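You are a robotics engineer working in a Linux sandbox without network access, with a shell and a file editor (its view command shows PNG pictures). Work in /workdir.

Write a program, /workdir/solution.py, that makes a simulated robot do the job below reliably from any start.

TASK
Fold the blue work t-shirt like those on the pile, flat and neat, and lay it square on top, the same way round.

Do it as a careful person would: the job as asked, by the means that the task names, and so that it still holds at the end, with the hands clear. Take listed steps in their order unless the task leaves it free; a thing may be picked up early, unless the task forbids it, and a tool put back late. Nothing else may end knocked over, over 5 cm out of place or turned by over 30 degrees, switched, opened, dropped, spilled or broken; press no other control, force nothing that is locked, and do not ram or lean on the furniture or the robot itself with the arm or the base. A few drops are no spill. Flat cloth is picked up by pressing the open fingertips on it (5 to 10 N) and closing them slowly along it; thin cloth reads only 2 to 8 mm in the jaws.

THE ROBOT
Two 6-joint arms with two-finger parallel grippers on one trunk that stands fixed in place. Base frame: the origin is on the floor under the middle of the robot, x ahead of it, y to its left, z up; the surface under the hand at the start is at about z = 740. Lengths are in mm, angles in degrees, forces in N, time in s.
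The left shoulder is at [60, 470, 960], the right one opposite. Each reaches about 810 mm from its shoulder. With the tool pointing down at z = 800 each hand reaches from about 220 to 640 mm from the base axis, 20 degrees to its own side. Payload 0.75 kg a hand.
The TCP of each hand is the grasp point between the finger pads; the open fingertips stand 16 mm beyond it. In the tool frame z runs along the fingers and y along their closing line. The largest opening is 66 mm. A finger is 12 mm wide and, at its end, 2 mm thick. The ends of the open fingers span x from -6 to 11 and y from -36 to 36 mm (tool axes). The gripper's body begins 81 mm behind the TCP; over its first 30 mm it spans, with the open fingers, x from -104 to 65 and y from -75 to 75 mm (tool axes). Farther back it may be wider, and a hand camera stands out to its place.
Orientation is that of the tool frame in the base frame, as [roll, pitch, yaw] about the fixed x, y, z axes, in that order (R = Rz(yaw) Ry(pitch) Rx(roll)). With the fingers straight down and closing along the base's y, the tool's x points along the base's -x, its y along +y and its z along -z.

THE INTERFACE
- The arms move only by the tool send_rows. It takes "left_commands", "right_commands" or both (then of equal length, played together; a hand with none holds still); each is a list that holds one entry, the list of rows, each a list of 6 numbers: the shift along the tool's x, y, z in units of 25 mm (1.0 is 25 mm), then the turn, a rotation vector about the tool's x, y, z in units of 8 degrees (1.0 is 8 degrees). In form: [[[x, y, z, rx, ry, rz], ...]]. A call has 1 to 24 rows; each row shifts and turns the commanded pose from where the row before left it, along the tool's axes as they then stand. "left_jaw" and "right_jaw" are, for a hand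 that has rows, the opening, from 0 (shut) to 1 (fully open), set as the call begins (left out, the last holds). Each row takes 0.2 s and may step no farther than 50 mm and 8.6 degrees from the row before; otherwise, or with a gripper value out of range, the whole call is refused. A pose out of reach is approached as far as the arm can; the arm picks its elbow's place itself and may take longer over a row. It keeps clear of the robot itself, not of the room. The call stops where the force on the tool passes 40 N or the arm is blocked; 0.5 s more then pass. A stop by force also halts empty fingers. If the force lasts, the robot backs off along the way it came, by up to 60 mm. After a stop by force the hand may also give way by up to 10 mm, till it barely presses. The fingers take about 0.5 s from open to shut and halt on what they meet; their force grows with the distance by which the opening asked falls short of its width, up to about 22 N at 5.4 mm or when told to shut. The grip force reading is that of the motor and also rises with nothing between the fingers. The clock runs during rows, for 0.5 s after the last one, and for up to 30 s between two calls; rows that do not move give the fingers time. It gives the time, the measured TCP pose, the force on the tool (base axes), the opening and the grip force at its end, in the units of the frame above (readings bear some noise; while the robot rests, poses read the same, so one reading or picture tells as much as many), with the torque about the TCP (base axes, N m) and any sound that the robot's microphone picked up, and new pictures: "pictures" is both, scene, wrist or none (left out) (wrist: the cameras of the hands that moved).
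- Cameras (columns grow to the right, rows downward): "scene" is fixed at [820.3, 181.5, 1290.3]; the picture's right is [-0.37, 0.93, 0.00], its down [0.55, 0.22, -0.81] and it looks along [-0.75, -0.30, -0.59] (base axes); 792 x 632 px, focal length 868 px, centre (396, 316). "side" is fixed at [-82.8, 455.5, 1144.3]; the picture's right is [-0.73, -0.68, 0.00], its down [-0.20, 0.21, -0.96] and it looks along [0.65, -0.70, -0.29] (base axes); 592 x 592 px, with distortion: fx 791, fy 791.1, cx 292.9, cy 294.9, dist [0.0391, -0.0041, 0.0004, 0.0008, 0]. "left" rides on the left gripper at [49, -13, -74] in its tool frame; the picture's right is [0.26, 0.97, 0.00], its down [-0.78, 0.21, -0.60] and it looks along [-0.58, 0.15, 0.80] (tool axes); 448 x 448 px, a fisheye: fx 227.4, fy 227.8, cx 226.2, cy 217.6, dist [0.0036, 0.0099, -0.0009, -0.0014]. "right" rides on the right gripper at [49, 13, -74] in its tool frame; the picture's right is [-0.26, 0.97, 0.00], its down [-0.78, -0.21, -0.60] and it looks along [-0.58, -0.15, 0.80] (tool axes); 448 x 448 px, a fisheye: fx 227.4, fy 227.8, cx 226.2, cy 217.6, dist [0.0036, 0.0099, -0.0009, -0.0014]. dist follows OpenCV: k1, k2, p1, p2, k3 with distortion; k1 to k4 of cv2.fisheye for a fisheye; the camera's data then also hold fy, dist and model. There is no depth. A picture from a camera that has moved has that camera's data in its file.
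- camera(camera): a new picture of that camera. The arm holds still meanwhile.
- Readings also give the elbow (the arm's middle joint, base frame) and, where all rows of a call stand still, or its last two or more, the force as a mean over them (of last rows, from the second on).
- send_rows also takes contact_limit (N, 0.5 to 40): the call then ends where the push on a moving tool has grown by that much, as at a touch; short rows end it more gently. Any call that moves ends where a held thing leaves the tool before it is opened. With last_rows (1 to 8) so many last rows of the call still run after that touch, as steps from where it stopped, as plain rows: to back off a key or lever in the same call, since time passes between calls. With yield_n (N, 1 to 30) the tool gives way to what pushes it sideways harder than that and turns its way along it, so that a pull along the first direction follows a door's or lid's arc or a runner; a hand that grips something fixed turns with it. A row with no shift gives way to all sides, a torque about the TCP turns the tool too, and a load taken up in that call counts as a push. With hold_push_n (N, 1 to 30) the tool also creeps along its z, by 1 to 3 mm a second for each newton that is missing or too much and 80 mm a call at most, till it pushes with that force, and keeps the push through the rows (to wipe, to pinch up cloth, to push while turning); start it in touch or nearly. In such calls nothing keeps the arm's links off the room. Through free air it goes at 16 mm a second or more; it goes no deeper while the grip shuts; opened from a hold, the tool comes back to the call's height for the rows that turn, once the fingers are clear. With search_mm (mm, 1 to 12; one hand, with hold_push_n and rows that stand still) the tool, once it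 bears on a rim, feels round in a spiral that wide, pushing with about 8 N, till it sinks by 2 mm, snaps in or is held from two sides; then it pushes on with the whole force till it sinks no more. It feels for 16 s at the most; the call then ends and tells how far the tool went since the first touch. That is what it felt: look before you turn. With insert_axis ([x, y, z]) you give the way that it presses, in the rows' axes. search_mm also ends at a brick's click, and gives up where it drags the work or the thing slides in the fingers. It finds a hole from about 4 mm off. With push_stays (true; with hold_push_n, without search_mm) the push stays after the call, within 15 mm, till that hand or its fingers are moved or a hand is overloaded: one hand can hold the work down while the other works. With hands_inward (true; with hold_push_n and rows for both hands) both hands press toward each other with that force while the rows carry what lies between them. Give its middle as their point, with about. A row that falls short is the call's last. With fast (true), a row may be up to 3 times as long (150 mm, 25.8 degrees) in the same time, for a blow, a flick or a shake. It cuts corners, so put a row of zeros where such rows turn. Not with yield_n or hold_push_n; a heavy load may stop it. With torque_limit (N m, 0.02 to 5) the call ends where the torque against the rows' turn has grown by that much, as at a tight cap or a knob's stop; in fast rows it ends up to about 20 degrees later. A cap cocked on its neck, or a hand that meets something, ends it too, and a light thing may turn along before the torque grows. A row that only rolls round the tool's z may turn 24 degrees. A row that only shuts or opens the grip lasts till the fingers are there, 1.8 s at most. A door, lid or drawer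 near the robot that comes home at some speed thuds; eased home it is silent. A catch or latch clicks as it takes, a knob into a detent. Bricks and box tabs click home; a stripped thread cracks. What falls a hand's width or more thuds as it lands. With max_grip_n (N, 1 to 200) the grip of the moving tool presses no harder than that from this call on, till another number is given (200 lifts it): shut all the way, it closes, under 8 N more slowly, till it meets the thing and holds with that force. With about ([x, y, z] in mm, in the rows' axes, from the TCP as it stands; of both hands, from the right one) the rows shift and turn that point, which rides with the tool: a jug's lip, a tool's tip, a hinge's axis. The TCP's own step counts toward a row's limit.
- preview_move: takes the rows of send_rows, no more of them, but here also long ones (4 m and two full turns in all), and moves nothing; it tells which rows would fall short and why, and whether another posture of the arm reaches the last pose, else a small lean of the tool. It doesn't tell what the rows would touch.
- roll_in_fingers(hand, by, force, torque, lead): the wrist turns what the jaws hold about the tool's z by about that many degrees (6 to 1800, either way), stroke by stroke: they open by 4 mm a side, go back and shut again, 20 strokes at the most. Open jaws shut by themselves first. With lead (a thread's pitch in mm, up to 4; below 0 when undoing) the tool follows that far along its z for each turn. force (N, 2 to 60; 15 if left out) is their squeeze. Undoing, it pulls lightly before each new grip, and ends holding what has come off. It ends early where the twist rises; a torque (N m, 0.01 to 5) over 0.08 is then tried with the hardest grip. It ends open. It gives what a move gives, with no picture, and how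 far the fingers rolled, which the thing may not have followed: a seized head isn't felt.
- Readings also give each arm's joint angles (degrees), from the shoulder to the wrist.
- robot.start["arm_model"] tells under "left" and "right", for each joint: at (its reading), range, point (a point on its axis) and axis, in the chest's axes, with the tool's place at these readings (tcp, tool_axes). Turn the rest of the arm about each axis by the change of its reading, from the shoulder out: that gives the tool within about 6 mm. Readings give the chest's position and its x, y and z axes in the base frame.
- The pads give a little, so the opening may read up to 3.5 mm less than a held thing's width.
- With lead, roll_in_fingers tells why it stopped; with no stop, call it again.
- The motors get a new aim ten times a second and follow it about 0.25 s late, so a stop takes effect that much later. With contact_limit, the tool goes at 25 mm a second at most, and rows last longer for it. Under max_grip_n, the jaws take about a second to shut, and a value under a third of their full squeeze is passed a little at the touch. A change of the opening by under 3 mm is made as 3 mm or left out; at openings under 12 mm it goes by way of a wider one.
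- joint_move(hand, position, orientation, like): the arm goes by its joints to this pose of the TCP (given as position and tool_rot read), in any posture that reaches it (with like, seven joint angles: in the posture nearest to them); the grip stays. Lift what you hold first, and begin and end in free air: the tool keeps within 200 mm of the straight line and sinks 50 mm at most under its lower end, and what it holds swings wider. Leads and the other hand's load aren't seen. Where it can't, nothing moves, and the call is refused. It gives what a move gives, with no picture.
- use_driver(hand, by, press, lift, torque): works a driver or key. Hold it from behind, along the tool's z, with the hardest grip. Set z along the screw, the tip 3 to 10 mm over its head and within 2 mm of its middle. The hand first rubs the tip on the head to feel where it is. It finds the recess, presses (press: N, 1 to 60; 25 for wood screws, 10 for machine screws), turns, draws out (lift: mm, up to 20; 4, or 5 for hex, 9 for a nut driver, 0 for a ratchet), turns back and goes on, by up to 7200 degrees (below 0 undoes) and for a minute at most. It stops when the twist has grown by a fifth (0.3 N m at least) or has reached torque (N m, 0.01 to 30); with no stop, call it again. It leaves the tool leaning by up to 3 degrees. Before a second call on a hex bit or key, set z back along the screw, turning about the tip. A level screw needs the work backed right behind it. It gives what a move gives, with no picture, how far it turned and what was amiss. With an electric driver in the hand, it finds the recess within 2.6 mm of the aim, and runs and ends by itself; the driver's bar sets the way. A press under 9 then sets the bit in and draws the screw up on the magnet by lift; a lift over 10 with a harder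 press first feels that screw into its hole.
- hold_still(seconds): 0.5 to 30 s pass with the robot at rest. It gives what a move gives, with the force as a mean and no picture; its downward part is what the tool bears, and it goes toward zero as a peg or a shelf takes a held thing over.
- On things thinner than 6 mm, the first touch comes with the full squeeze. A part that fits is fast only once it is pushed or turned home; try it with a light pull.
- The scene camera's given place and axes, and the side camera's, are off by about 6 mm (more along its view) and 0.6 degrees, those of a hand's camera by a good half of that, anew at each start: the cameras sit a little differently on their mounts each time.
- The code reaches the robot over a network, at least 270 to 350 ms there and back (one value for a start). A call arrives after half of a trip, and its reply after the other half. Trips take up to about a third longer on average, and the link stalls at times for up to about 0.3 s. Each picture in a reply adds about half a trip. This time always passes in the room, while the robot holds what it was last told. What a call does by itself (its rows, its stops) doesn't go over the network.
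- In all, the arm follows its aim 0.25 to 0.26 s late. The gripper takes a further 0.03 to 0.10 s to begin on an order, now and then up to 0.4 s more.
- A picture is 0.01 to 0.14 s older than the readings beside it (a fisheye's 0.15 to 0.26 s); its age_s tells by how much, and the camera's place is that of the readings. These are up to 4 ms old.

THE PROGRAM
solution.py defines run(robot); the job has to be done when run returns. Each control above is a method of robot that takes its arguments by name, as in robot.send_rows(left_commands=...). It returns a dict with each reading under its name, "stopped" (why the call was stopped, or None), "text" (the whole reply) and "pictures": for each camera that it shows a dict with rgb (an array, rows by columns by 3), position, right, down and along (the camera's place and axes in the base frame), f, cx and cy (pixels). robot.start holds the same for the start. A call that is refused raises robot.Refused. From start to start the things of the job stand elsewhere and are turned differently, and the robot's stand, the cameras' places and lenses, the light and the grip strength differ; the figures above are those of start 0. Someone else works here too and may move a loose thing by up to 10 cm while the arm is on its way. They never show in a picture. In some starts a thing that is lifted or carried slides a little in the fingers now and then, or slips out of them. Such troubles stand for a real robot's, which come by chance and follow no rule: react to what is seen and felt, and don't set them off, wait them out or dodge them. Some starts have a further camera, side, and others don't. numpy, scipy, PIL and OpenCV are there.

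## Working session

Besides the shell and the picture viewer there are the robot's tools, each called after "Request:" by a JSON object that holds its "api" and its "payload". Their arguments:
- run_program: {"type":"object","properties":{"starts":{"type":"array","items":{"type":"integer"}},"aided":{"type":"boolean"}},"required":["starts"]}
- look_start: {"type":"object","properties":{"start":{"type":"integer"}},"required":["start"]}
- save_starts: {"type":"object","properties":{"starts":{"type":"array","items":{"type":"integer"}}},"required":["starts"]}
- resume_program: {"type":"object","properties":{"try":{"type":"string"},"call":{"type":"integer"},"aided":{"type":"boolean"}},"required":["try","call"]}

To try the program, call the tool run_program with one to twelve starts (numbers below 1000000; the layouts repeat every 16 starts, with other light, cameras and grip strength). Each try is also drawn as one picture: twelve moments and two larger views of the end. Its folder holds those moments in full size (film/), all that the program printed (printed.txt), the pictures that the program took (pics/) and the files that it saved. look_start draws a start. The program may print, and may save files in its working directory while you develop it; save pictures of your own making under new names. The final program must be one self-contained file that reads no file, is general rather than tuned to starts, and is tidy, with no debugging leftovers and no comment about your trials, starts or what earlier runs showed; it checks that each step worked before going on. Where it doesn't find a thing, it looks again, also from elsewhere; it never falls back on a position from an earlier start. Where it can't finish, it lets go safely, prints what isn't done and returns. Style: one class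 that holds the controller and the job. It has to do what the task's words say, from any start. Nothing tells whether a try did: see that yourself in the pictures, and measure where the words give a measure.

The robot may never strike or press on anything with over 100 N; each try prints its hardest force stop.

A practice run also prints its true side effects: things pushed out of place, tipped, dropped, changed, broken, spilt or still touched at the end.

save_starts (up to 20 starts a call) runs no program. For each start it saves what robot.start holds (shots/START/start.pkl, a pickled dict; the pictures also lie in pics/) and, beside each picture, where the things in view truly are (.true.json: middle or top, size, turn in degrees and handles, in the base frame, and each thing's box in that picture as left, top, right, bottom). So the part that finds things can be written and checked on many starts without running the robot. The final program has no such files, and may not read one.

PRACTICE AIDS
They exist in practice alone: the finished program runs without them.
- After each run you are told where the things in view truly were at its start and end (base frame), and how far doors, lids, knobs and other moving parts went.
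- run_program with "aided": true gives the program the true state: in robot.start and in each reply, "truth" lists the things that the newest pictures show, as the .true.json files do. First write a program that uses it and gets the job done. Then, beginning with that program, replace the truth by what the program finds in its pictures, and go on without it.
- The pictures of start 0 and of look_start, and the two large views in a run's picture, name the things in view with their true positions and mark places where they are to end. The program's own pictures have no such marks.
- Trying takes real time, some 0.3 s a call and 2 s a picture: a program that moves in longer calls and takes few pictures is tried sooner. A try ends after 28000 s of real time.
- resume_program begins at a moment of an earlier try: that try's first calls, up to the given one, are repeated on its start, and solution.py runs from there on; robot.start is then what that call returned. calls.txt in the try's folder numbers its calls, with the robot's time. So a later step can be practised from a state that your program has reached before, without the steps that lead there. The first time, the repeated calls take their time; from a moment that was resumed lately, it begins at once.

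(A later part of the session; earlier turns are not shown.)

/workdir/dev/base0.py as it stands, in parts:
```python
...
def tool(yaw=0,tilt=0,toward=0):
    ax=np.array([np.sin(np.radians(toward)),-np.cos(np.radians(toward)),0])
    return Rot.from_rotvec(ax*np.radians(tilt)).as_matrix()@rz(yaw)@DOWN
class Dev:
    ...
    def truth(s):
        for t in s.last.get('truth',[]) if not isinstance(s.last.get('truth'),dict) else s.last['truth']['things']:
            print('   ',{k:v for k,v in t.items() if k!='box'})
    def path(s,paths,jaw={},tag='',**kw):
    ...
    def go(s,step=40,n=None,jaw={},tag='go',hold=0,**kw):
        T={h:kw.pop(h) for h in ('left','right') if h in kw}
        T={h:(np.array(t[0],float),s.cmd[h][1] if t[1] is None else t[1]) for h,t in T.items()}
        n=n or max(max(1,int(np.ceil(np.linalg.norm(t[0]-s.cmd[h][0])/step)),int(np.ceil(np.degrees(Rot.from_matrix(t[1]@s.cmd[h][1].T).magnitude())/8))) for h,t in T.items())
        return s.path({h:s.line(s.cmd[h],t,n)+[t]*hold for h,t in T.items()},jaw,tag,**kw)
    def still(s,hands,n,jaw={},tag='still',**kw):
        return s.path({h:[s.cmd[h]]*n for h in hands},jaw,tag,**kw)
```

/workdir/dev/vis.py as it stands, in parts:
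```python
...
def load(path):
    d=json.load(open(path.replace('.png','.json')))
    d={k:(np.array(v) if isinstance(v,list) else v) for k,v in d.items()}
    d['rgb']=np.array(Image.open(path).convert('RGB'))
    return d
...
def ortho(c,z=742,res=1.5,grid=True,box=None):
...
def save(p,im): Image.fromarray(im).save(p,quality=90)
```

View /workdir/runs/003_start4/film.png

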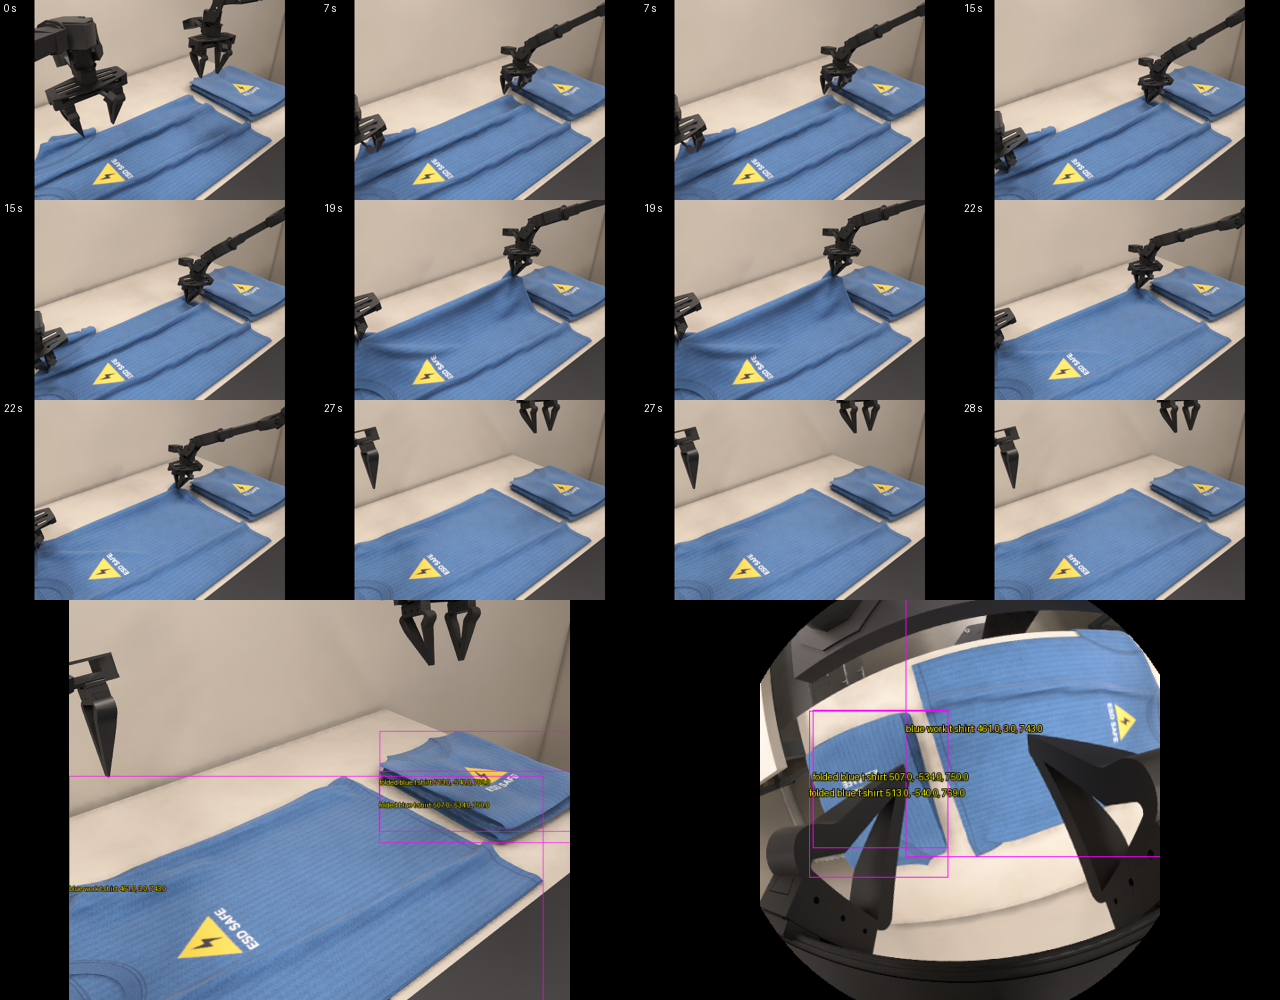

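```bash
cd /workdir; python3 -c "
from PIL import Image
R='runs/003_start4/pics/'
S=Image.new('RGB',(1792,896))
for i,n in enumerate(['001','008','010','013']):
    for j,c in enumerate(['left','right']): S.paste(Image.open(R+n+'_'+c+'.png'),(448*i,448*j))
S.save('tmp/a.jpg',quality=90)
print(Image.open('runs/003_start4/film/05_19s.png').size)
"
```

```text
(640, 400)
```

View /workdir/tmp/a.jpg

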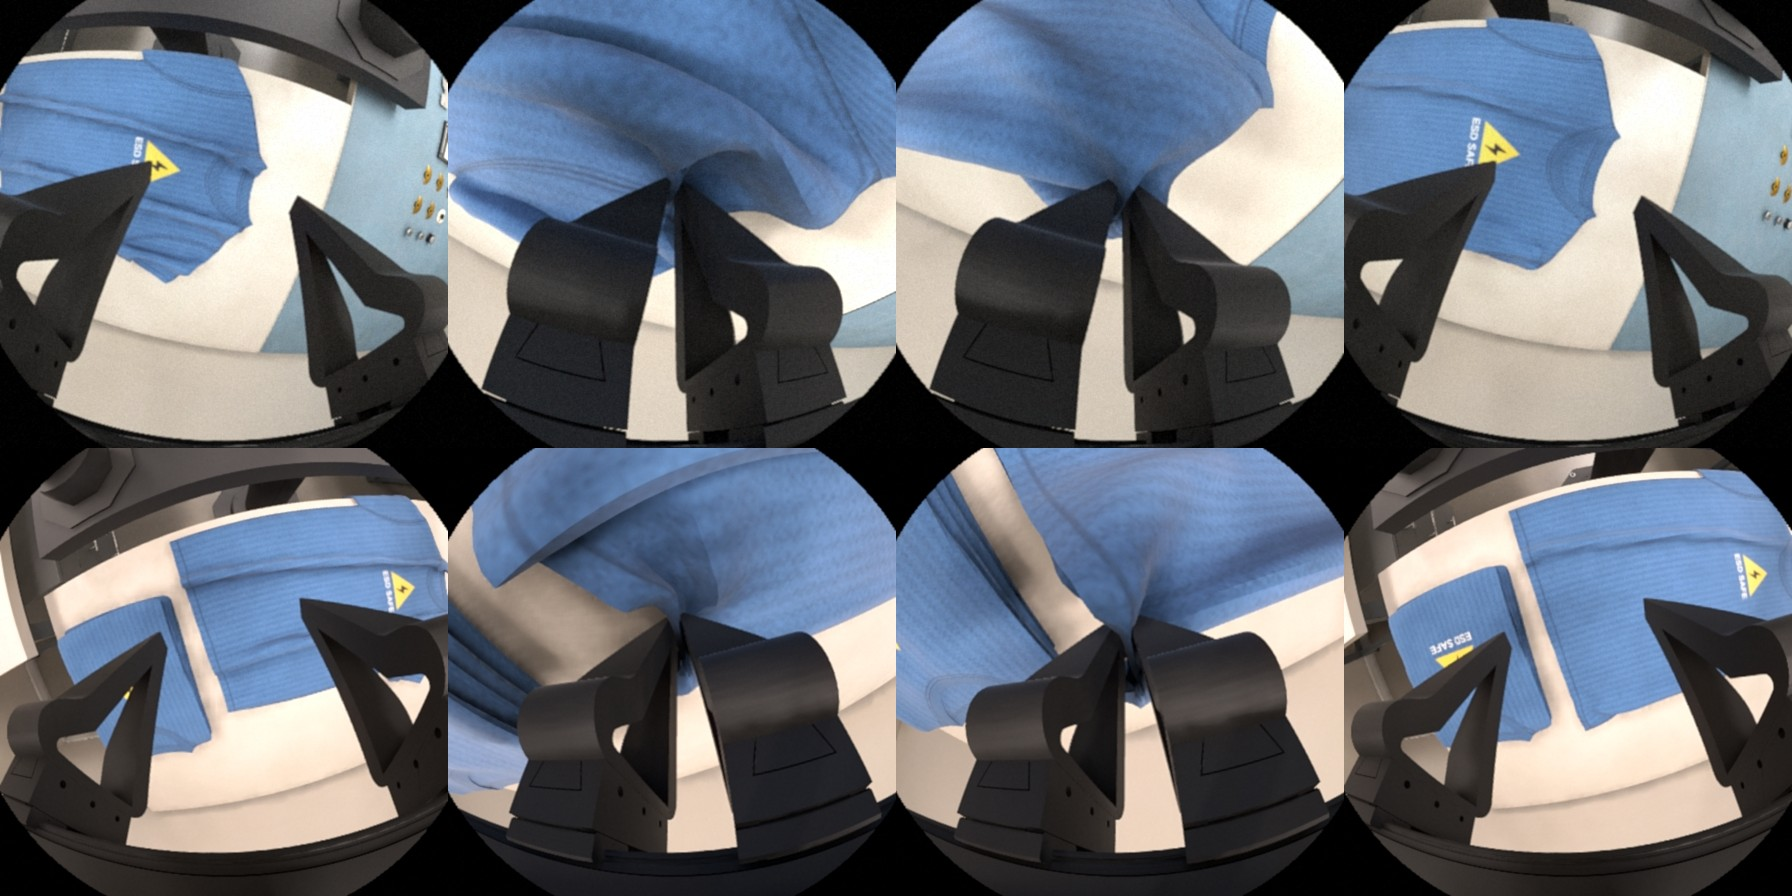

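View /workdir/runs/003_start4/pics/010_scene.png

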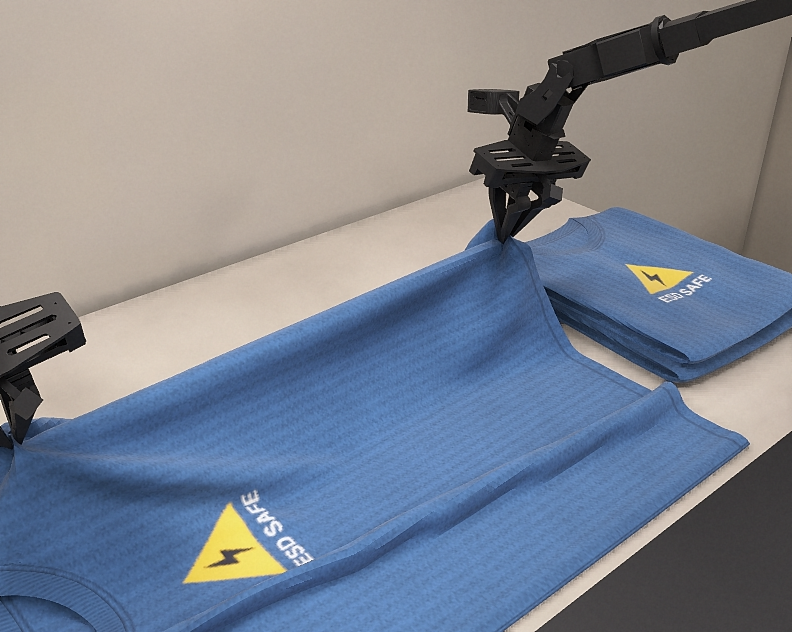

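```bash
cd /workdir; cat >> dev/base0.py <<'EOF'
    def shirt(s):
        T=s.last['truth']; T=T['things'] if isinstance(T,dict) else T
        return [t for t in T if 'work' in t['name']][0]
    def rec(s,tag):
        if not hasattr(s,'recs'): s.recs=[]
        s.recs.append((tag,{k:v for k,v in s.last.items() if k!='text'}))
        pickle.dump(s.recs,open('recs.pkl','wb'))
    def pinch(s,P,R,opening=0.7,depth=12,surf=742,pictures=None):
        # P: hand -> xy of the fingertips
        H=list(P)
        tcp=lambda h,z: np.array([P[h][0],P[h][1],z])-16*R[h][:,2]
        s.go(**{h:(tcp(h,surf+35),R[h]) for h in H},jaw={h:opening for h in H},step=45,tag='over',**({'pictures':pictures} if pictures else {}))
        s.go(**{h:(tcp(h,surf-depth),R[h]) for h in H},step=16,tag='down')
        s.still(H,4,jaw={h:0 for h in H},tag='shut',max_grip_n=200)
SH=dict(left=np.array([60,470,960.]),right=np.array([60,-470,960.]))
def lean(h,p,yaw=0,maxr=585,lo=0):
    # least outward lean that brings the fingertip point p within reach
    d=np.array(p,float)-SH[h]; a=np.degrees(np.arctan2(d[1],d[0]))
    for t in np.arange(lo,85,1.):
        R=tool(yaw,t,a)
        if np.linalg.norm(d-216*R[:,2])<maxr: break
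    return R
EOF
cat > dev/e2.py <<'EOF'
def run(robot):
    d=Dev(robot); B=('left','right')
    d.rec('start'); sh=d.shirt(); oy=sh['centre'][1]
    for (x,y,z,yaw,tilt) in [(380,200,1080,0,-15),(500,300,1050,0,-20),(480,150,950,40,0),(400,250,900,90,0),(520,200,900,0,10)]:
        d.go(left=([x,y+oy/2,z],tool(-yaw,tilt)),right=([x,-y-100+oy/2,z],tool(yaw,tilt)),step=48,pictures='wrist',hold=1); d.rec('cal')
    c=np.array(sh['own_corners']); nk=np.array(sh['neck'])
    P=dict(left=(600,nk[1]-110),right=(c[1,0]-20,c[1,1]+40))
    R={h:lean(h,[*P[h],742],lo=10) for h in B}
    d.pinch(P,R,pictures='wrist'); 
    Q={h:np.array([P[h][0]+dx,P[h][1],770]) for h,dx in (('left',135),('right',165))}
    d.go(**{h:(d.cmd[h][0]+[10,0,45],None) for h in B},n=2)
    d.go(**{h:(Q[h]-16*lean(h,Q[h])[:,2],lean(h,Q[h])) for h in B},step=25,pictures='both'); d.truth(); d.rec('pulled')
    d.still(B,2,jaw=dict(left=.7,right=.7))
    d.go(**{h:(d.cmd[h][0]+[-20,0,80],None) for h in B},n=2)
    d.go(left=([520,250+oy/2,1100],tool(0,-12)),right=([520,-250+oy/2,1100],tool(0,-12)),pictures='both',step=48,hold=1); d.truth(); d.rec('flat')
EOF
cat dev/base0.py dev/e2.py > solution.py
```

```text
(no output)
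```

Request:
{"api": "run_program", "payload": {"starts": [4,7,13,5], "aided": true}}

```text
start 4: the program ran to its end; ended at 29 s after 13 calls; force stops 0; side effects: none; picture: runs/004_start4/film.png
truly, at the start (base frame, mm): blue work t-shirt middle [438.0, 6.0, 744.0], its own corners (two of the hem, then the upper outer ends) [[238.0, -364.0, 742.0], [605.0, -352.0, 742.0], [695.0, 200.0, 742.0], [211.0, 178.0, 658.0]], the middle of its top edge [445.0, 316.0, 742.0], 78% lying open; folded blue t-shirt middle [513.0, -540.0, 769.0], turned -90.0 degrees; folded blue t-shirt middle [507.0, -534.0, 750.0], turned -93.0 degrees
truly, at the end (base frame, mm): blue work t-shirt middle [493.0, 27.0, 744.0], its own corners (two of the hem, then the upper outer ends) [[244.0, -326.0, 742.0], [627.0, -334.0, 742.0], [748.0, 206.0, 741.0], [203.0, 224.0, 694.0]], the middle of its top edge [534.0, 320.0, 742.0], 87% lying open; folded blue t-shirt middle [513.0, -540.0, 769.0], turned -90.0 degrees; folded blue t-shirt middle [507.0, -534.0, 750.0], turned -93.0 degrees
 -0.2] F=[ 1.5 -0.9 -5.1] w=3.1 g=33.0 stop=None
go t=19.8 r p=[ 587.4 -312.7  775.3] p-cmd=[ -4.9   0.1 -15.5] rot=[-0.2  1.7  0. ] F=[ 0.1  0.3 -4.1] w=0.0 g=24.9 stop=None
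go t=21.8 l p=[714.5 199.1 783.9] p-cmd=[-10.7 -10.7   1.8] rot=[-0.2  0.7 -0. ] F=[-10.7   4.7   3.1] w=3.1 g=33.3 stop=None
go t=21.8 r p=[ 738.3 -311.5  782.3] p-cmd=[-2.8  2.5 -0.8] rot=[0.4 0.9 0.2] F=[-12.5  -2.5   3.3] w=0.0 g=25.0 stop=None
    {'name': 'blue work t-shirt', 'centre': [493.0, 27.0, 746.0], 'corners': [[632.0, -337.0, 754.0], [768.0, 234.0, 767.0], [214.0, 248.0, 740.0], [244.0, -327.0, 742.0]], 'top_z': 794.0, 'own_corners': [[244.0, -327.0, 742.0], [627.0, -334.0, 742.0], [747.0, 206.0, 741.0], [202.0, 224.0, 694.0]], 'lies_open': 0.87, 'neck': [535.0, 319.0, 742.0]}
    {'name': 'folded blue t-shirt', 'centre': [513.0, -540.0, 769.0], 'size': [286.0, 372.0, 20.0], 'yaw': -90.0, 'tilt': 0, 'foot_top_z': [760.0, 779.0]}
    {'name': 'folded blue t-shirt', 'centre': [507.0, -534.0, 750.0], 'size': [286.0, 372.0, 20.0], 'yaw': -93.0, 'tilt': 0, 'foot_top_z': [740.0, 760.0]}
still t=24.7 l p=[714.1 198.4 783.4] p-cmd=[-11.1 -11.4   1.3] rot=[0.1 0.8 0.1] F=[-9.1  4.4  1.1] w=46.6 g=0.0 stop=None
still t=24.7 r p=[ 740.2 -311.4  782.4] p-cmd=[-0.9  2.6 -0.7] rot=[0.5 0.5 0.1] F=[-10.3  -2.6   2.1] w=46.6 g=0.0 stop=None
go t=26.1 l p=[698.  204.1 848. ] p-cmd=[ -7.2  -5.7 -14.1] rot=[0.  1.  0.2] F=[13.  -5.3 -3.4] w=46.6 g=0.0 stop=None
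go t=26.1 r p=[ 721.9 -314.4  847.6] p-cmd=[  0.8  -0.4 -15.5] rot=[ 0.2  1.3 -0.1] F=[13.4  2.6 -2.9] w=46.6 g=0.2 stop=None
go t=28.2 l p=[ 568.5  235.7 1023.5] p-cmd=[ 48.5 -17.3 -76.5] rot=[ -4.3 -14.6   0.8] F=[ 4.5 -1.2  1.3] w=46.6 g=0.0 stop=None
go t=28.2 r p=[ 592.6 -270.5  998.5] p-cmd=[  72.6  -23.5 -101.5] rot=[  2.6 -14.6  -0.1] F=[ 6.1  1.4 -1.6] w=46.6 g=0.2 stop=None
    {'name': 'blue work t-shirt', 'centre': [493.0, 27.0, 744.0], 'corners': [[633.0, -337.0, 754.0], [770.0, 232.0, 756.0], [215.0, 249.0, 740.0], [244.0, -326.0, 742.0]], 'top_z': 777.0, 'own_corners': [[244.0, -326.0, 742.0], [627.0, -334.0, 742.0], [748.0, 206.0, 741.0], [203.0, 224.0, 694.0]], 'lies_open': 0.87, 'neck': [534.0, 320.0, 742.0]}
    {'name': 'folded blue t-shirt', 'centre': [513.0, -540.0, 769.0], 'size': [286.0, 372.0, 20.0], 'yaw': -90.0, 'tilt': 0, 'foot_top_z': [760.0, 779.0]}
    {'name': 'folded blue t-shirt', 'centre': [507.0, -534.0, 750.0], 'size': [286.0, 372.0, 20.0], 'yaw': -93.0, 'tilt': 0, 'foot_top_z': [740.0, 760.0]}

start 7: the program ran to its end; ended at 33 s after 13 calls; force stops 0; side effects: none; picture: runs/004_start7/film.png
truly, at the start (base frame, mm): blue work t-shirt middle [438.0, -44.0, 744.0], its own corners (two of the hem, then the upper outer ends) [[238.0, -414.0, 742.0], [605.0, -402.0, 742.0], [695.0, 150.0, 742.0], [211.0, 128.0, 658.0]], the middle of its top edge [445.0, 266.0, 742.0], 78% lying open
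truly, at the end (base frame, mm): blue work t-shirt middle [480.0, -35.0, 744.0], its own corners (two of the hem, then the upper outer ends) [[239.0, -390.0, 742.0], [613.0, -388.0, 742.0], [740.0, 145.0, 741.0], [202.0, 156.0, 687.0]], the middle of its top edge [524.0, 259.0, 742.0], 83% lying open; folded blue t-shirt middle [469.0, -580.0, 769.0], turned -90.0 degrees; folded blue t-shirt middle [463.0, -575.0, 750.0], turned -92.0 degrees
 0.5 -0.1] F=[-3.2  1.4 -2.1] w=2.2 g=23.0 stop=None
go t=24.3 r p=[ 586.4 -361.9  773.6] p-cmd=[ -5.9   0.7 -17.2] rot=[ 0.3  1.8 -0.3] F=[ 0.3 -0.3 -5. ] w=0.0 g=12.1 stop=None
go t=26.4 l p=[707.2 143.6 785. ] p-cmd=[-16.9 -17.5   4.5] rot=[-0.3  0.3 -0. ] F=[-11.3   6.5   2.6] w=2.2 g=23.1 stop=None
go t=26.4 r p=[ 740.  -359.2  781.9] p-cmd=[-1.6  4.1 -1.7] rot=[0.4 0.9 0.1] F=[-12.5  -1.6   2.8] w=0.0 g=11.2 stop=None
    {'name': 'blue work t-shirt', 'centre': [480.0, -35.0, 745.0], 'corners': [[239.0, -390.0, 742.0], [619.0, -391.0, 754.0], [744.0, 158.0, 747.0], [208.0, 180.0, 733.0]], 'top_z': 787.0, 'own_corners': [[239.0, -390.0, 742.0], [613.0, -388.0, 742.0], [738.0, 145.0, 741.0], [203.0, 155.0, 686.0]], 'lies_open': 0.82, 'neck': [524.0, 257.0, 742.0]}
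    {'name': 'folded blue t-shirt', 'centre': [469.0, -580.0, 769.0], 'size': [286.0, 372.0, 20.0], 'yaw': -90.0, 'tilt': 0, 'foot_top_z': [760.0, 779.0]}
    {'name': 'folded blue t-shirt', 'centre': [463.0, -575.0, 750.0], 'size': [286.0, 372.0, 20.0], 'yaw': -92.0, 'tilt': 0, 'foot_top_z': [740.0, 760.0]}
still t=28.8 l p=[709.  142.9 786.4] p-cmd=[-15.1 -18.2   5.9] rot=[-0.3 -0.2 -0. ] F=[ 4.7 -2.7 -0.8] w=45.9 g=0.0 stop=None
still t=28.8 r p=[ 740.9 -358.3  782.1] p-cmd=[-0.7  5.  -1.5] rot=[0.7 0.7 0.2] F=[-6.4 -0.8  2.2] w=46.4 g=0.1 stop=None
go t=30.0 l p=[691.3 151.7 851.5] p-cmd=[-12.8  -9.4  -9. ] rot=[-0.1  0.3  0.1] F=[12.4 -6.1 -3.7] w=45.9 g=0.0 stop=None
go t=30.0 r p=[ 720.9 -361.2  846.5] p-cmd=[ -0.7   2.1 -17.1] rot=[0.6 1.3 0.2] F=[13.2  2.6 -2.4] w=46.4 g=0.0 stop=None
go t=32.0 l p=[ 551.8  202.8 1040.9] p-cmd=[ 31.8 -25.2 -59.1] rot=[ -6.  -16.3   0.7] F=[-6.1  3.1 -1.9] w=45.9 g=0.0 stop=None
go t=32.0 r p=[ 577.9 -298.  1029.5] p-cmd=[ 57.9 -26.  -70.5] rot=[  1.6 -12.7  -0.1] F=[0.2 1.2 0.1] w=46.4 g=0.0 stop=None
    {'name': 'blue work t-shirt', 'centre': [480.0, -35.0, 744.0], 'corners': [[239.0, -390.0, 742.0], [619.0, -391.0, 754.0], [720.0, 186.0, 743.0], [209.0, 181.0, 734.0]], 'top_z': 775.0, 'own_corners': [[239.0, -390.0, 742.0], [613.0, -388.0, 742.0], [740.0, 145.0, 741.0], [202.0, 156.0, 687.0]], 'lies_open': 0.83, 'neck': [524.0, 259.0, 742.0]}
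    {'name': 'folded blue t-shirt', 'centre': [469.0, -580.0, 769.0], 'size': [286.0, 372.0, 20.0], 'yaw': -90.0, 'tilt': 0, 'foot_top_z': [760.0, 779.0]}
    {'name': 'folded blue t-shirt', 'centre': [463.0, -575.0, 750.0], 'size': [286.0, 372.0, 20.0], 'yaw': -92.0, 'tilt': 0, 'foot_top_z': [740.0, 760.0]}

start 13: the program ran to its end; ended at 29 s after 13 calls; force stops 0; side effects: none; picture: runs/004_start13/film.png
truly, at the start (base frame, mm): blue work t-shirt middle [438.0, 106.0, 744.0], its own corners (two of the hem, then the upper outer ends) [[238.0, -264.0, 742.0], [605.0, -251.0, 742.0], [694.0, 300.0, 742.0], [211.0, 278.0, 658.0]], the middle of its top edge [445.0, 416.0, 742.0], 78% lying open
truly, at the end (base frame, mm): blue work t-shirt middle [491.0, 127.0, 744.0], its own corners (two of the hem, then the upper outer ends) [[243.0, -227.0, 742.0], [621.0, -235.0, 742.0], [758.0, 306.0, 741.0], [202.0, 321.0, 690.0]], the middle of its top edge [529.0, 422.0, 742.0], 87% lying open; folded blue t-shirt middle [447.0, -428.0, 769.0], turned -88.0 degrees; folded blue t-shirt middle [441.0, -423.0, 750.0], turned -91.0 degrees
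] F=[ 1.3 -0.7 -4.3] w=2.6 g=33.1 stop=None
go t=20.5 r p=[ 586.  -210.6  777.2] p-cmd=[ -6.5   1.6 -13.6] rot=[ 0.1  1.8 -0.2] F=[-1.  -0.9 -2.7] w=0.0 g=24.2 stop=None
go t=22.6 l p=[723.3 302.3 780.1] p-cmd=[-3.7 -5.6 -3.6] rot=[-0.1  1.1 -0.3] F=[-11.6   2.    2.5] w=2.6 g=33.0 stop=None
go t=22.6 r p=[ 735.1 -212.8  777.3] p-cmd=[-4.1  2.2 -3.8] rot=[ 0.5  1.4 -0.2] F=[-10.  -3.   3.] w=0.0 g=24.1 stop=None
    {'name': 'blue work t-shirt', 'centre': [491.0, 127.0, 745.0], 'corners': [[627.0, -238.0, 753.0], [787.0, 318.0, 747.0], [211.0, 346.0, 737.0], [243.0, -227.0, 742.0]], 'top_z': 782.0, 'own_corners': [[243.0, -227.0, 742.0], [620.0, -235.0, 742.0], [758.0, 307.0, 741.0], [202.0, 321.0, 690.0]], 'lies_open': 0.87, 'neck': [530.0, 420.0, 742.0]}
    {'name': 'folded blue t-shirt', 'centre': [447.0, -428.0, 769.0], 'size': [286.0, 372.0, 20.0], 'yaw': -88.0, 'tilt': 0, 'foot_top_z': [760.0, 779.0]}
    {'name': 'folded blue t-shirt', 'centre': [441.0, -423.0, 750.0], 'size': [286.0, 372.0, 20.0], 'yaw': -91.0, 'tilt': 0, 'foot_top_z': [740.0, 760.0]}
still t=25.4 l p=[723.2 301.3 779.7] p-cmd=[-3.8 -6.6 -4. ] rot=[-0.4  1.1 -0.2] F=[ 7.6 -2.3 -0.4] w=45.8 g=0.1 stop=None
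still t=25.4 r p=[ 736.8 -212.9  778.6] p-cmd=[-2.4  2.1 -2.5] rot=[ 0.4  1.  -0.2] F=[-12.3  -4.6   3.1] w=46.0 g=0.1 stop=None
go t=26.7 l p=[707.1 306.5 846.3] p-cmd=[  0.1  -1.4 -17.4] rot=[-0.3  1.5 -0.3] F=[12.1 -3.6 -1.9] w=45.8 g=0.0 stop=None
go t=26.7 r p=[ 718.2 -215.1  842.2] p-cmd=[ -1.   -0.1 -18.9] rot=[ 0.4  1.5 -0.1] F=[11.6  4.1 -3.7] w=46.0 g=0.1 stop=None
go t=28.6 l p=[593.4 307.6 996.5] p-cmd=[  73.4    4.6 -103.5] rot=[ -2.6 -14.2   0.4] F=[ 2.4 -0.1 -1.3] w=45.8 g=0.1 stop=None
go t=28.6 r p=[ 605.2 -205.5  999.7] p-cmd=[  85.2   -8.5 -100.3] rot=[  7.7 -23.7  -0.6] F=[-6.2 -3.4 -0.5] w=46.0 g=0.1 stop=None
    {'name': 'blue work t-shirt', 'centre': [491.0, 127.0, 744.0], 'corners': [[627.0, -238.0, 753.0], [782.0, 323.0, 748.0], [211.0, 346.0, 737.0], [243.0, -227.0, 742.0]], 'top_z': 772.0, 'own_corners': [[243.0, -227.0, 742.0], [621.0, -235.0, 742.0], [758.0, 306.0, 741.0], [202.0, 321.0, 690.0]], 'lies_open': 0.87, 'neck': [529.0, 422.0, 742.0]}
    {'name': 'folded blue t-shirt', 'centre': [447.0, -428.0, 769.0], 'size': [286.0, 372.0, 20.0], 'yaw': -88.0, 'tilt': 0, 'foot_top_z': [760.0, 779.0]}
    {'name': 'folded blue t-shirt', 'centre': [441.0, -423.0, 750.0], 'size': [286.0, 372.0, 20.0], 'yaw': -91.0, 'tilt': 0, 'foot_top_z': [740.0, 760.0]}

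start 5: the program ran to its end; ended at 29 s after 13 calls; force stops 0; side effects: none; picture: runs/004_start5/film.png
truly, at the start (base frame, mm): blue work t-shirt middle [438.0, -94.0, 744.0], its own corners (two of the hem, then the upper outer ends) [[238.0, -464.0, 742.0], [605.0, -452.0, 742.0], [695.0, 100.0, 742.0], [211.0, 78.0, 658.0]], the middle of its top edge [445.0, 216.0, 742.0], 78% lying open; folded blue t-shirt middle [516.0, -625.0, 769.0], turned -90.0 degrees; folded blue t-shirt middle [510.0, -619.0, 750.0], turned -92.0 degrees
truly, at the end (base frame, mm): blue work t-shirt middle [514.0, -103.0, 744.0], its own corners (two of the hem, then the upper outer ends) [[308.0, -479.0, 742.0], [719.0, -442.0, 742.0], [732.0, 103.0, 741.0], [200.0, 65.0, 701.0]], the middle of its top edge [526.0, 198.0, 742.0], 87% lying open; folded blue t-shirt middle [516.0, -625.0, 769.0], turned -90.0 degrees; folded blue t-shirt middle [510.0, -619.0, 750.0], turned -92.0 degrees
1 0.1] F=[-2.8  0.7 -4.4] w=2.2 g=21.9 stop=None
go t=19.8 r p=[ 564.5 -385.5  786.4] p-cmd=[-27.7  26.8  -4.4] rot=[-0.2  0.3  0.4] F=[-0.3  0.1 -4.5] w=2.2 g=21.8 stop=None
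go t=22.1 l p=[684.1  80.  791.9] p-cmd=[-38.6 -32.6  14.1] rot=[0.5 0.9 0.2] F=[-2.7  2.4  6.3] w=2.2 g=22.2 stop=None
go t=22.1 r p=[ 715.9 -383.   797.4] p-cmd=[-26.1  29.7  13.5] rot=[ 0.4 -0.6  0.3] F=[-9.6 -0.4  2.2] w=2.2 g=22.2 stop=None
    {'name': 'blue work t-shirt', 'centre': [514.0, -103.0, 747.0], 'corners': [[308.0, -479.0, 742.0], [736.0, -438.0, 770.0], [744.0, 116.0, 761.0], [209.0, 88.0, 734.0]], 'top_z': 796.0, 'own_corners': [[308.0, -479.0, 742.0], [721.0, -439.0, 748.0], [732.0, 103.0, 741.0], [201.0, 65.0, 701.0]], 'lies_open': 0.86, 'neck': [528.0, 197.0, 742.0]}
    {'name': 'folded blue t-shirt', 'centre': [516.0, -625.0, 769.0], 'size': [286.0, 372.0, 20.0], 'yaw': -90.0, 'tilt': 0, 'foot_top_z': [760.0, 779.0]}
    {'name': 'folded blue t-shirt', 'centre': [510.0, -619.0, 750.0], 'size': [286.0, 372.0, 20.0], 'yaw': -92.0, 'tilt': 0, 'foot_top_z': [740.0, 760.0]}
still t=24.3 l p=[684.8  79.5 792.3] p-cmd=[-37.9 -33.1  14.5] rot=[0.3 0.9 0.4] F=[-2.6  4.7  6.6] w=45.6 g=0.1 stop=None
still t=24.3 r p=[ 716.8 -386.1  797.5] p-cmd=[-25.2  26.6  13.6] rot=[ 0.4 -0.7 -0. ] F=[-5.5 -1.3  1.9] w=46.5 g=0.0 stop=None
go t=25.5 l p=[666.   78.8 857.3] p-cmd=[-36.7 -33.8  -0.5] rot=[1.  1.3 0.2] F=[ 5.5 -6.5 -7.2] w=45.6 g=0.0 stop=None
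go t=25.5 r p=[ 697.9 -388.3  863.5] p-cmd=[-24.1  24.4  -0.4] rot=[ 0.3 -0.3 -0.1] F=[11.4  1.4 -2.4] w=46.5 g=0.1 stop=None
go t=27.9 l p=[ 543.3  139.6 1034.2] p-cmd=[ 23.3 -63.4 -65.8] rot=[ -9.  -20.8   1. ] F=[-2.9  1.7 -0.7] w=45.6 g=0.1 stop=None
go t=27.9 r p=[ 535.7 -296.9 1058.4] p-cmd=[ 15.7   0.1 -41.6] rot=[  0.6 -10.7   0. ] F=[-11.3  -5.   -5.7] w=46.5 g=0.0 stop=None
    {'name': 'blue work t-shirt', 'centre': [514.0, -103.0, 744.0], 'corners': [[308.0, -479.0, 742.0], [738.0, -438.0, 754.0], [741.0, 116.0, 764.0], [208.0, 89.0, 734.0]], 'top_z': 774.0, 'own_corners': [[308.0, -479.0, 742.0], [719.0, -442.0, 742.0], [732.0, 103.0, 741.0], [200.0, 65.0, 701.0]], 'lies_open': 0.87, 'neck': [526.0, 198.0, 742.0]}
    {'name': 'folded blue t-shirt', 'centre': [516.0, -625.0, 769.0], 'size': [286.0, 372.0, 20.0], 'yaw': -90.0, 'tilt': 0, 'foot_top_z': [760.0, 779.0]}
    {'name': 'folded blue t-shirt', 'centre': [510.0, -619.0, 750.0], 'size': [286.0, 372.0, 20.0], 'yaw': -92.0, 'tilt': 0, 'foot_top_z': [740.0, 760.0]}
```

```bash
cd /workdir; ls -la --time-style=full-iso runs/*/film.png; ls runs/004*
```

```text
-rw-r--r-- 1 agent agent 1005884 1970-01-01 00:00:00.000000000 +0000 runs/003_start4/film.png
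-rw-r--r-- 1 agent agent 1088065 1970-01-01 00:00:00.000000000 +0000 runs/004_start13/film.png
-rw-r--r-- 1 agent agent 1024199 1970-01-01 00:00:00.000000000 +0000 runs/004_start4/film.png
-rw-r--r-- 1 agent agent  993210 1970-01-01 00:00:00.000000000 +0000 runs/004_start5/film.png
-rw-r--r-- 1 agent agent  978205 1970-01-01 00:00:00.000000000 +0000 runs/004_start7/film.png
runs/004_start13:
calls.txt
film
film.png
pics
printed.txt
recs.pkl
solution.py

runs/004_start4:
calls.txt
film
film.png
pics
printed.txt
recs.pkl
solution.py

runs/004_start5:
calls.txt
film
film.png
pics
printed.txt
recs.pkl
solution.py

runs/004_start7:
calls.txt
film
film.png
pics
printed.txt
recs.pkl
solution.py
```

```bash
cd /workdir; for s in 4 5; do grep -v "name" runs/004_start$s/printed.txt | head -18 | cut -c1-140; done; ls runs/004_start4/pics/*.png | xargs -n1 basename | tr '\n' ' '; python3 -c "
from PIL import Image
S=Image.new('RGB',(1792,896))
import glob
for i,s in enumerate([4,7,13,5]):
    f=sorted(glob.glob(f'runs/004_start{s}/pics/*_right.png'))
    S.paste(Image.open(f[6]),(448*i,0)); S.paste(Image.open(f[7]),(448*i,448))
S.save('tmp/a.jpg',quality=90)
"
```

```text
go t=1.6 l p=[ 380.   203.2 1081.6] p-cmd=[0.  0.2 1.6] rot=[-0.2 -0.2  0.4] F=[-7.3  4.5 -4.8] w=66.0 g=0.1 stop=None
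go t=1.6 r p=[ 380.3 -297.8 1074.3] p-cmd=[ 0.3 -0.8 -5.7] rot=[-0.3  0.7 -0. ] F=[-0.1  0.9 -4.2] w=66.0 g=0.1 stop=None
go t=3.5 l p=[ 491.3  298.8 1054.4] p-cmd=[-8.7 -4.2  4.4] rot=[-0.8 -0.9  0.7] F=[-7.5  2.3 -3.2] w=66.0 g=0.1 stop=None
go t=3.5 r p=[ 499.8 -397.  1052.4] p-cmd=[-0.2  0.   2.4] rot=[ 0.6 -0.4 -0.2] F=[-11.3  -2.   -4.9] w=66.0 g=0.1 stop=None
go t=6.2 l p=[471.5 145.8 947.3] p-cmd=[-8.5 -7.2 -2.7] rot=[0.1 0.1 0.3] F=[ 4.9 -4.1  2.1] w=66.0 g=0.0 stop=None
go t=6.2 r p=[ 480.3 -245.5  942.9] p-cmd=[ 0.3  1.5 -7.1] rot=[-0.2  1.  -0.1] F=[8.3 4.4 0. ] w=66.0 g=0.1 stop=None
go t=9.0 l p=[392.5 245.2 896.2] p-cmd=[-7.5 -7.8 -3.8] rot=[-0.   0.1  0.4] F=[ 6.5 -4.4 -0.7] w=66.0 g=0.1 stop=None
go t=9.0 r p=[ 400.3 -344.8  897.4] p-cmd=[ 0.3  2.2 -2.6] rot=[ 0.1  0.5 -0.2] F=[ 6.2  2.8 -1.2] w=66.0 g=0.1 stop=None
go t=12.8 l p=[512.2 197.5 903.4] p-cmd=[-7.8 -5.5  3.4] rot=[-0.5 -0.3 -0.1] F=[-7.8  4.2 -0.4] w=66.0 g=0.1 stop=None
go t=12.8 r p=[ 518.8 -297.6  901.2] p-cmd=[-1.2 -0.6  1.2] rot=[0.3 0.1 0.2] F=[-7.3 -2.8 -0.4] w=66.0 g=0.0 stop=None
over t=14.5 l p=[588.8 202.1 796.6] p-cmd=[-8.7 -5.1  3.8] rot=[ 0.  -0.2  0.4] F=[-7.5  4.1  1.3] w=46.0 g=0.0 stop=None
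over t=14.5 r p=[ 579.  -311.8  794. ] p-cmd=[-3.3  1.   1.2] rot=[0.1 0.6 0.2] F=[-6.3 -2.1  1.4] w=46.0 g=0.0 stop=None
down t=16.3 l p=[594.7 198.5 759.7] p-cmd=[-2.8 -8.7 13.9] rot=[-0.6 -1.2  0.2] F=[-9.3  4.9 10.1] w=46.0 g=0.1 stop=None
down t=16.3 r p=[ 586.7 -309.9  759.5] p-cmd=[ 4.4  2.9 13.7] rot=[ 0.6 -0.9  0.1] F=[-8.2 -1.8 13.4] w=45.8 g=0.0 stop=None
shut t=18.5 l p=[595.9 200.1 757.5] p-cmd=[-1.6 -7.1 11.7] rot=[-0.6 -1.3  0.2] F=[-2.5  2.3  7.2] w=3.1 g=33.2 stop=None
shut t=18.5 r p=[ 587.8 -313.3  756.4] p-cmd=[ 5.5 -0.5 10.6] rot=[ 0.5 -0.8 -0.2] F=[-5.9 -2.7  9.4] w=0.0 g=24.5 stop=None
go t=19.8 l p=[594.1 200.1 773.9] p-cmd=[-13.4  -7.1 -16.9] rot=[ 0.4  1.3 -0.2] F=[ 1.5 -0.9 -5.1] w=3.1 g=33.0 stop=None
go t=19.8 r p=[ 587.4 -312.7  775.3] p-cmd=[ -4.9   0.1 -15.5] rot=[-0.2  1.7  0. ] F=[ 0.1  0.3 -4.1] w=0.0 g=24.9 stop=None
go t=1.8 l p=[ 379.   155.4 1082.7] p-cmd=[-1.   2.4  2.7] rot=[-0.4 -0.   0.5] F=[-8.3  7.6 -5.5] w=66.0 g=0.1 stop=None
go t=1.8 r p=[ 382.7 -347.  1074.2] p-cmd=[ 2.7  0.  -5.8] rot=[-0.5  0.5  0. ] F=[ 2.3  0.7 -3.1] w=66.0 g=0.1 stop=None
go t=3.5 l p=[ 461.3  224.  1060.3] p-cmd=[-38.7 -29.   10.3] rot=[-1.  -1.9  0.6] F=[-12.3   6.   -7.1] w=66.0 g=0.0 stop=None
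go t=3.5 r p=[ 467.3 -421.3 1057.7] p-cmd=[-32.7  25.7   7.7] rot=[ 0.2 -1.5 -0.3] F=[-8.7 -0.4 -4.4] w=66.0 g=0.1 stop=None
go t=6.0 l p=[444.7  71.9 959.2] p-cmd=[-35.3 -31.1   9.2] rot=[-0.6 -1.6  0.4] F=[ 3.8 -3.2  2.1] w=66.0 g=0.1 stop=None
go t=6.0 r p=[ 453.1 -270.7  952. ] p-cmd=[-26.9  26.3   2. ] rot=[-0.4 -0.6 -0.2] F=[7.5 4.2 0.6] w=66.0 g=0.0 stop=None
go t=8.8 l p=[364.2 172.4 900.8] p-cmd=[-35.8 -30.6   0.8] rot=[-0.1 -1.   0.1] F=[ 5.8 -7.9 -0.5] w=66.0 g=0.0 stop=None
go t=8.8 r p=[ 373.4 -370.1  904.2] p-cmd=[-26.6  26.9   4.2] rot=[-0.1 -0.8 -0.1] F=[5.8 2.3 0.6] w=66.0 g=0.1 stop=None
go t=12.6 l p=[484.1 121.4 912.3] p-cmd=[-35.9 -31.6  12.3] rot=[-0.7 -1.2 -0. ] F=[-7.5  7.  -0.7] w=66.0 g=0.0 stop=None
go t=12.6 r p=[ 492.5 -323.8  908.9] p-cmd=[-27.5  23.2   8.9] rot=[ 0.1 -1.3 -0.1] F=[-7.3 -3.3  0.1] w=66.0 g=0.0 stop=None
over t=14.6 l p=[560.9  78.7 804.5] p-cmd=[-35.  -30.1  12.3] rot=[-0.3 -1.   0.5] F=[-9.8  6.6  0.9] w=45.9 g=0.0 stop=None
over t=14.6 r p=[ 556.9 -386.3  801.6] p-cmd=[-25.3  26.    8.8] rot=[-0.  -1.  -0.1] F=[-6.6 -0.2  1.8] w=45.9 g=0.0 stop=None
down t=16.4 l p=[564.8  75.  765.1] p-cmd=[-31.1 -33.8  19.9] rot=[-0.7 -1.5  0.3] F=[-9.4  6.9  7.9] w=45.9 g=0.0 stop=None
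down t=16.4 r p=[ 561.  -385.1  760.6] p-cmd=[-21.2  27.2  14.8] rot=[ 0.2 -1.5  0. ] F=[-7.6 -0.5  7. ] w=45.9 g=0.2 stop=None
shut t=18.6 l p=[565.9  75.6 762.2] p-cmd=[-30.  -33.2  17. ] rot=[-0.7 -1.5  0.3] F=[-6.8  5.7  4.1] w=2.2 g=21.4 stop=None
shut t=18.6 r p=[ 562.9 -383.7  760. ] p-cmd=[-19.3  28.6  14.2] rot=[ 0.2 -1.7  0.1] F=[-4.8 -0.4  3.9] w=2.2 g=21.9 stop=None
go t=19.8 l p=[568.   76.9 785.6] p-cmd=[-37.9 -31.9  -4.6] rot=[0.5 0.1 0.1] F=[-2.8  0.7 -4.4] w=2.2 g=21.9 stop=None
go t=19.8 r p=[ 564.5 -385.5  786.4] p-cmd=[-27.7  26.8  -4.4] rot=[-0.2  0.3  0.4] F=[-0.3  0.1 -4.5] w=2.2 g=21.8 stop=None
000_left.png 000_right.png 000_scene.png 000_side.png 001_left.png 001_right.png 002_left.png 002_right.png 003_left.png 003_right.png 005_left.png 005_right.png 006_left.png 006_right.png 008_left.png 008_right.png 013_left.png 013_right.png 013_scene.png 016_left.png 016_right.png 016_scene.png 
```

View /workdir/tmp/a.jpg

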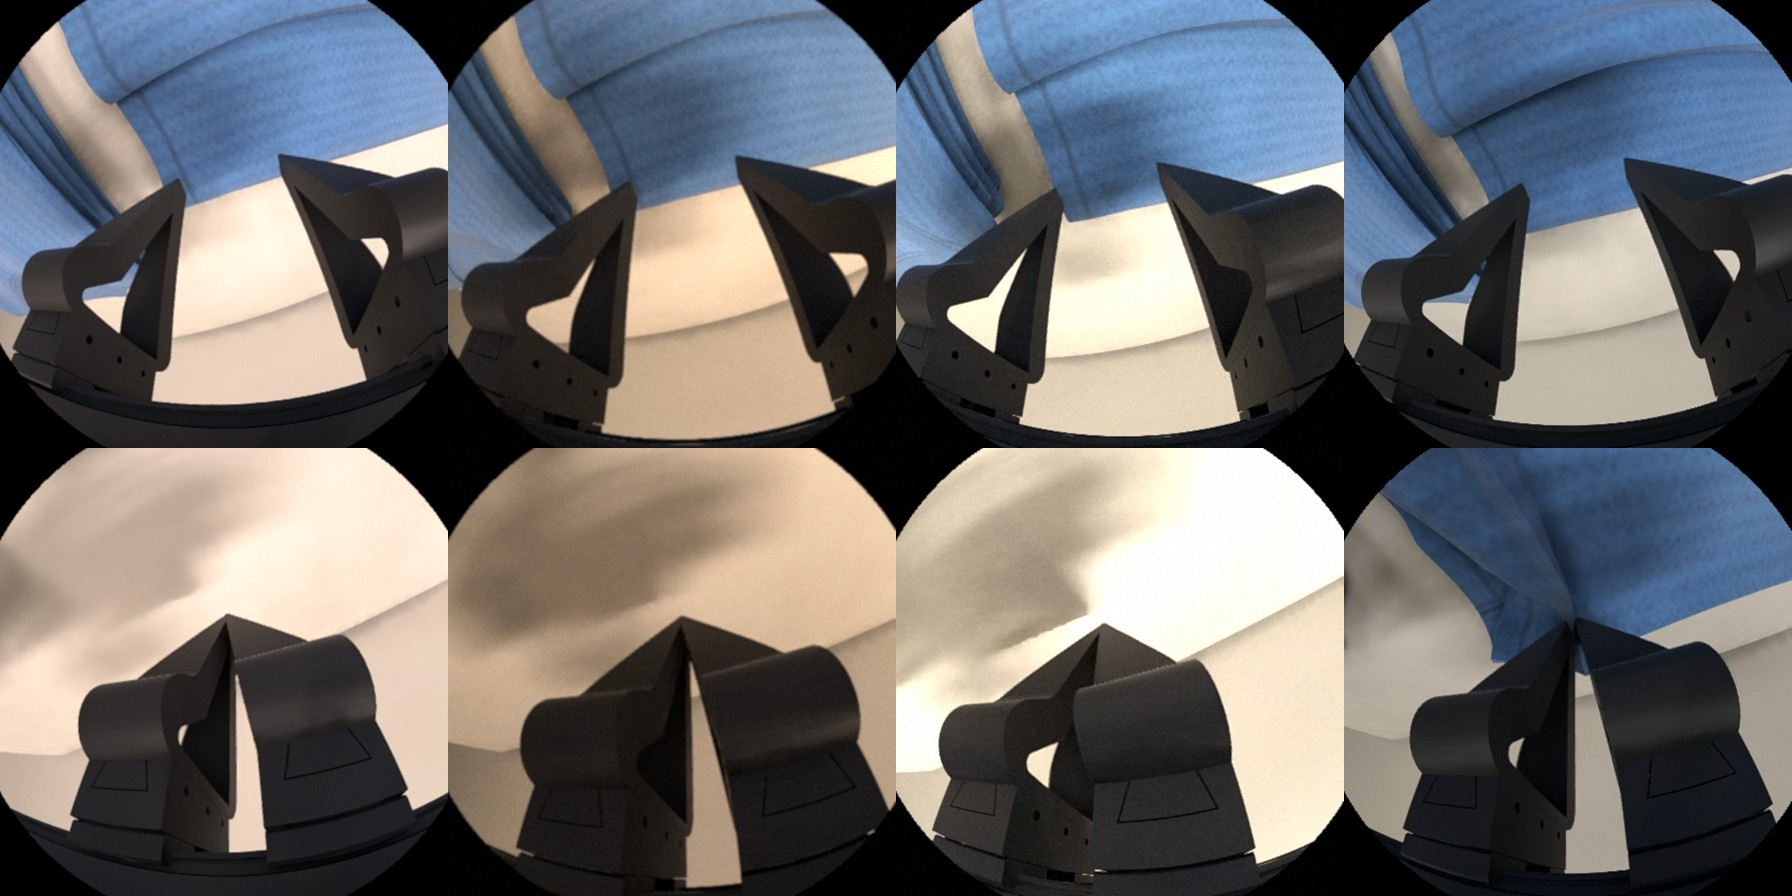

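```bash
cd /workdir; python3 -c "
import sys; sys.path.insert(0,'dev')
from vis import *
rec=pickle.load(open('runs/004_start13/recs.pkl','rb'))
rows=[]
for t,r in rec[1:6]:
    rows.append(np.hstack([ortho(r['pictures'][h],res=2.2) for h in ('left','right')]))
save('tmp/o.jpg',np.vstack(rows[:4]))
"
```

```text
(no output)
```

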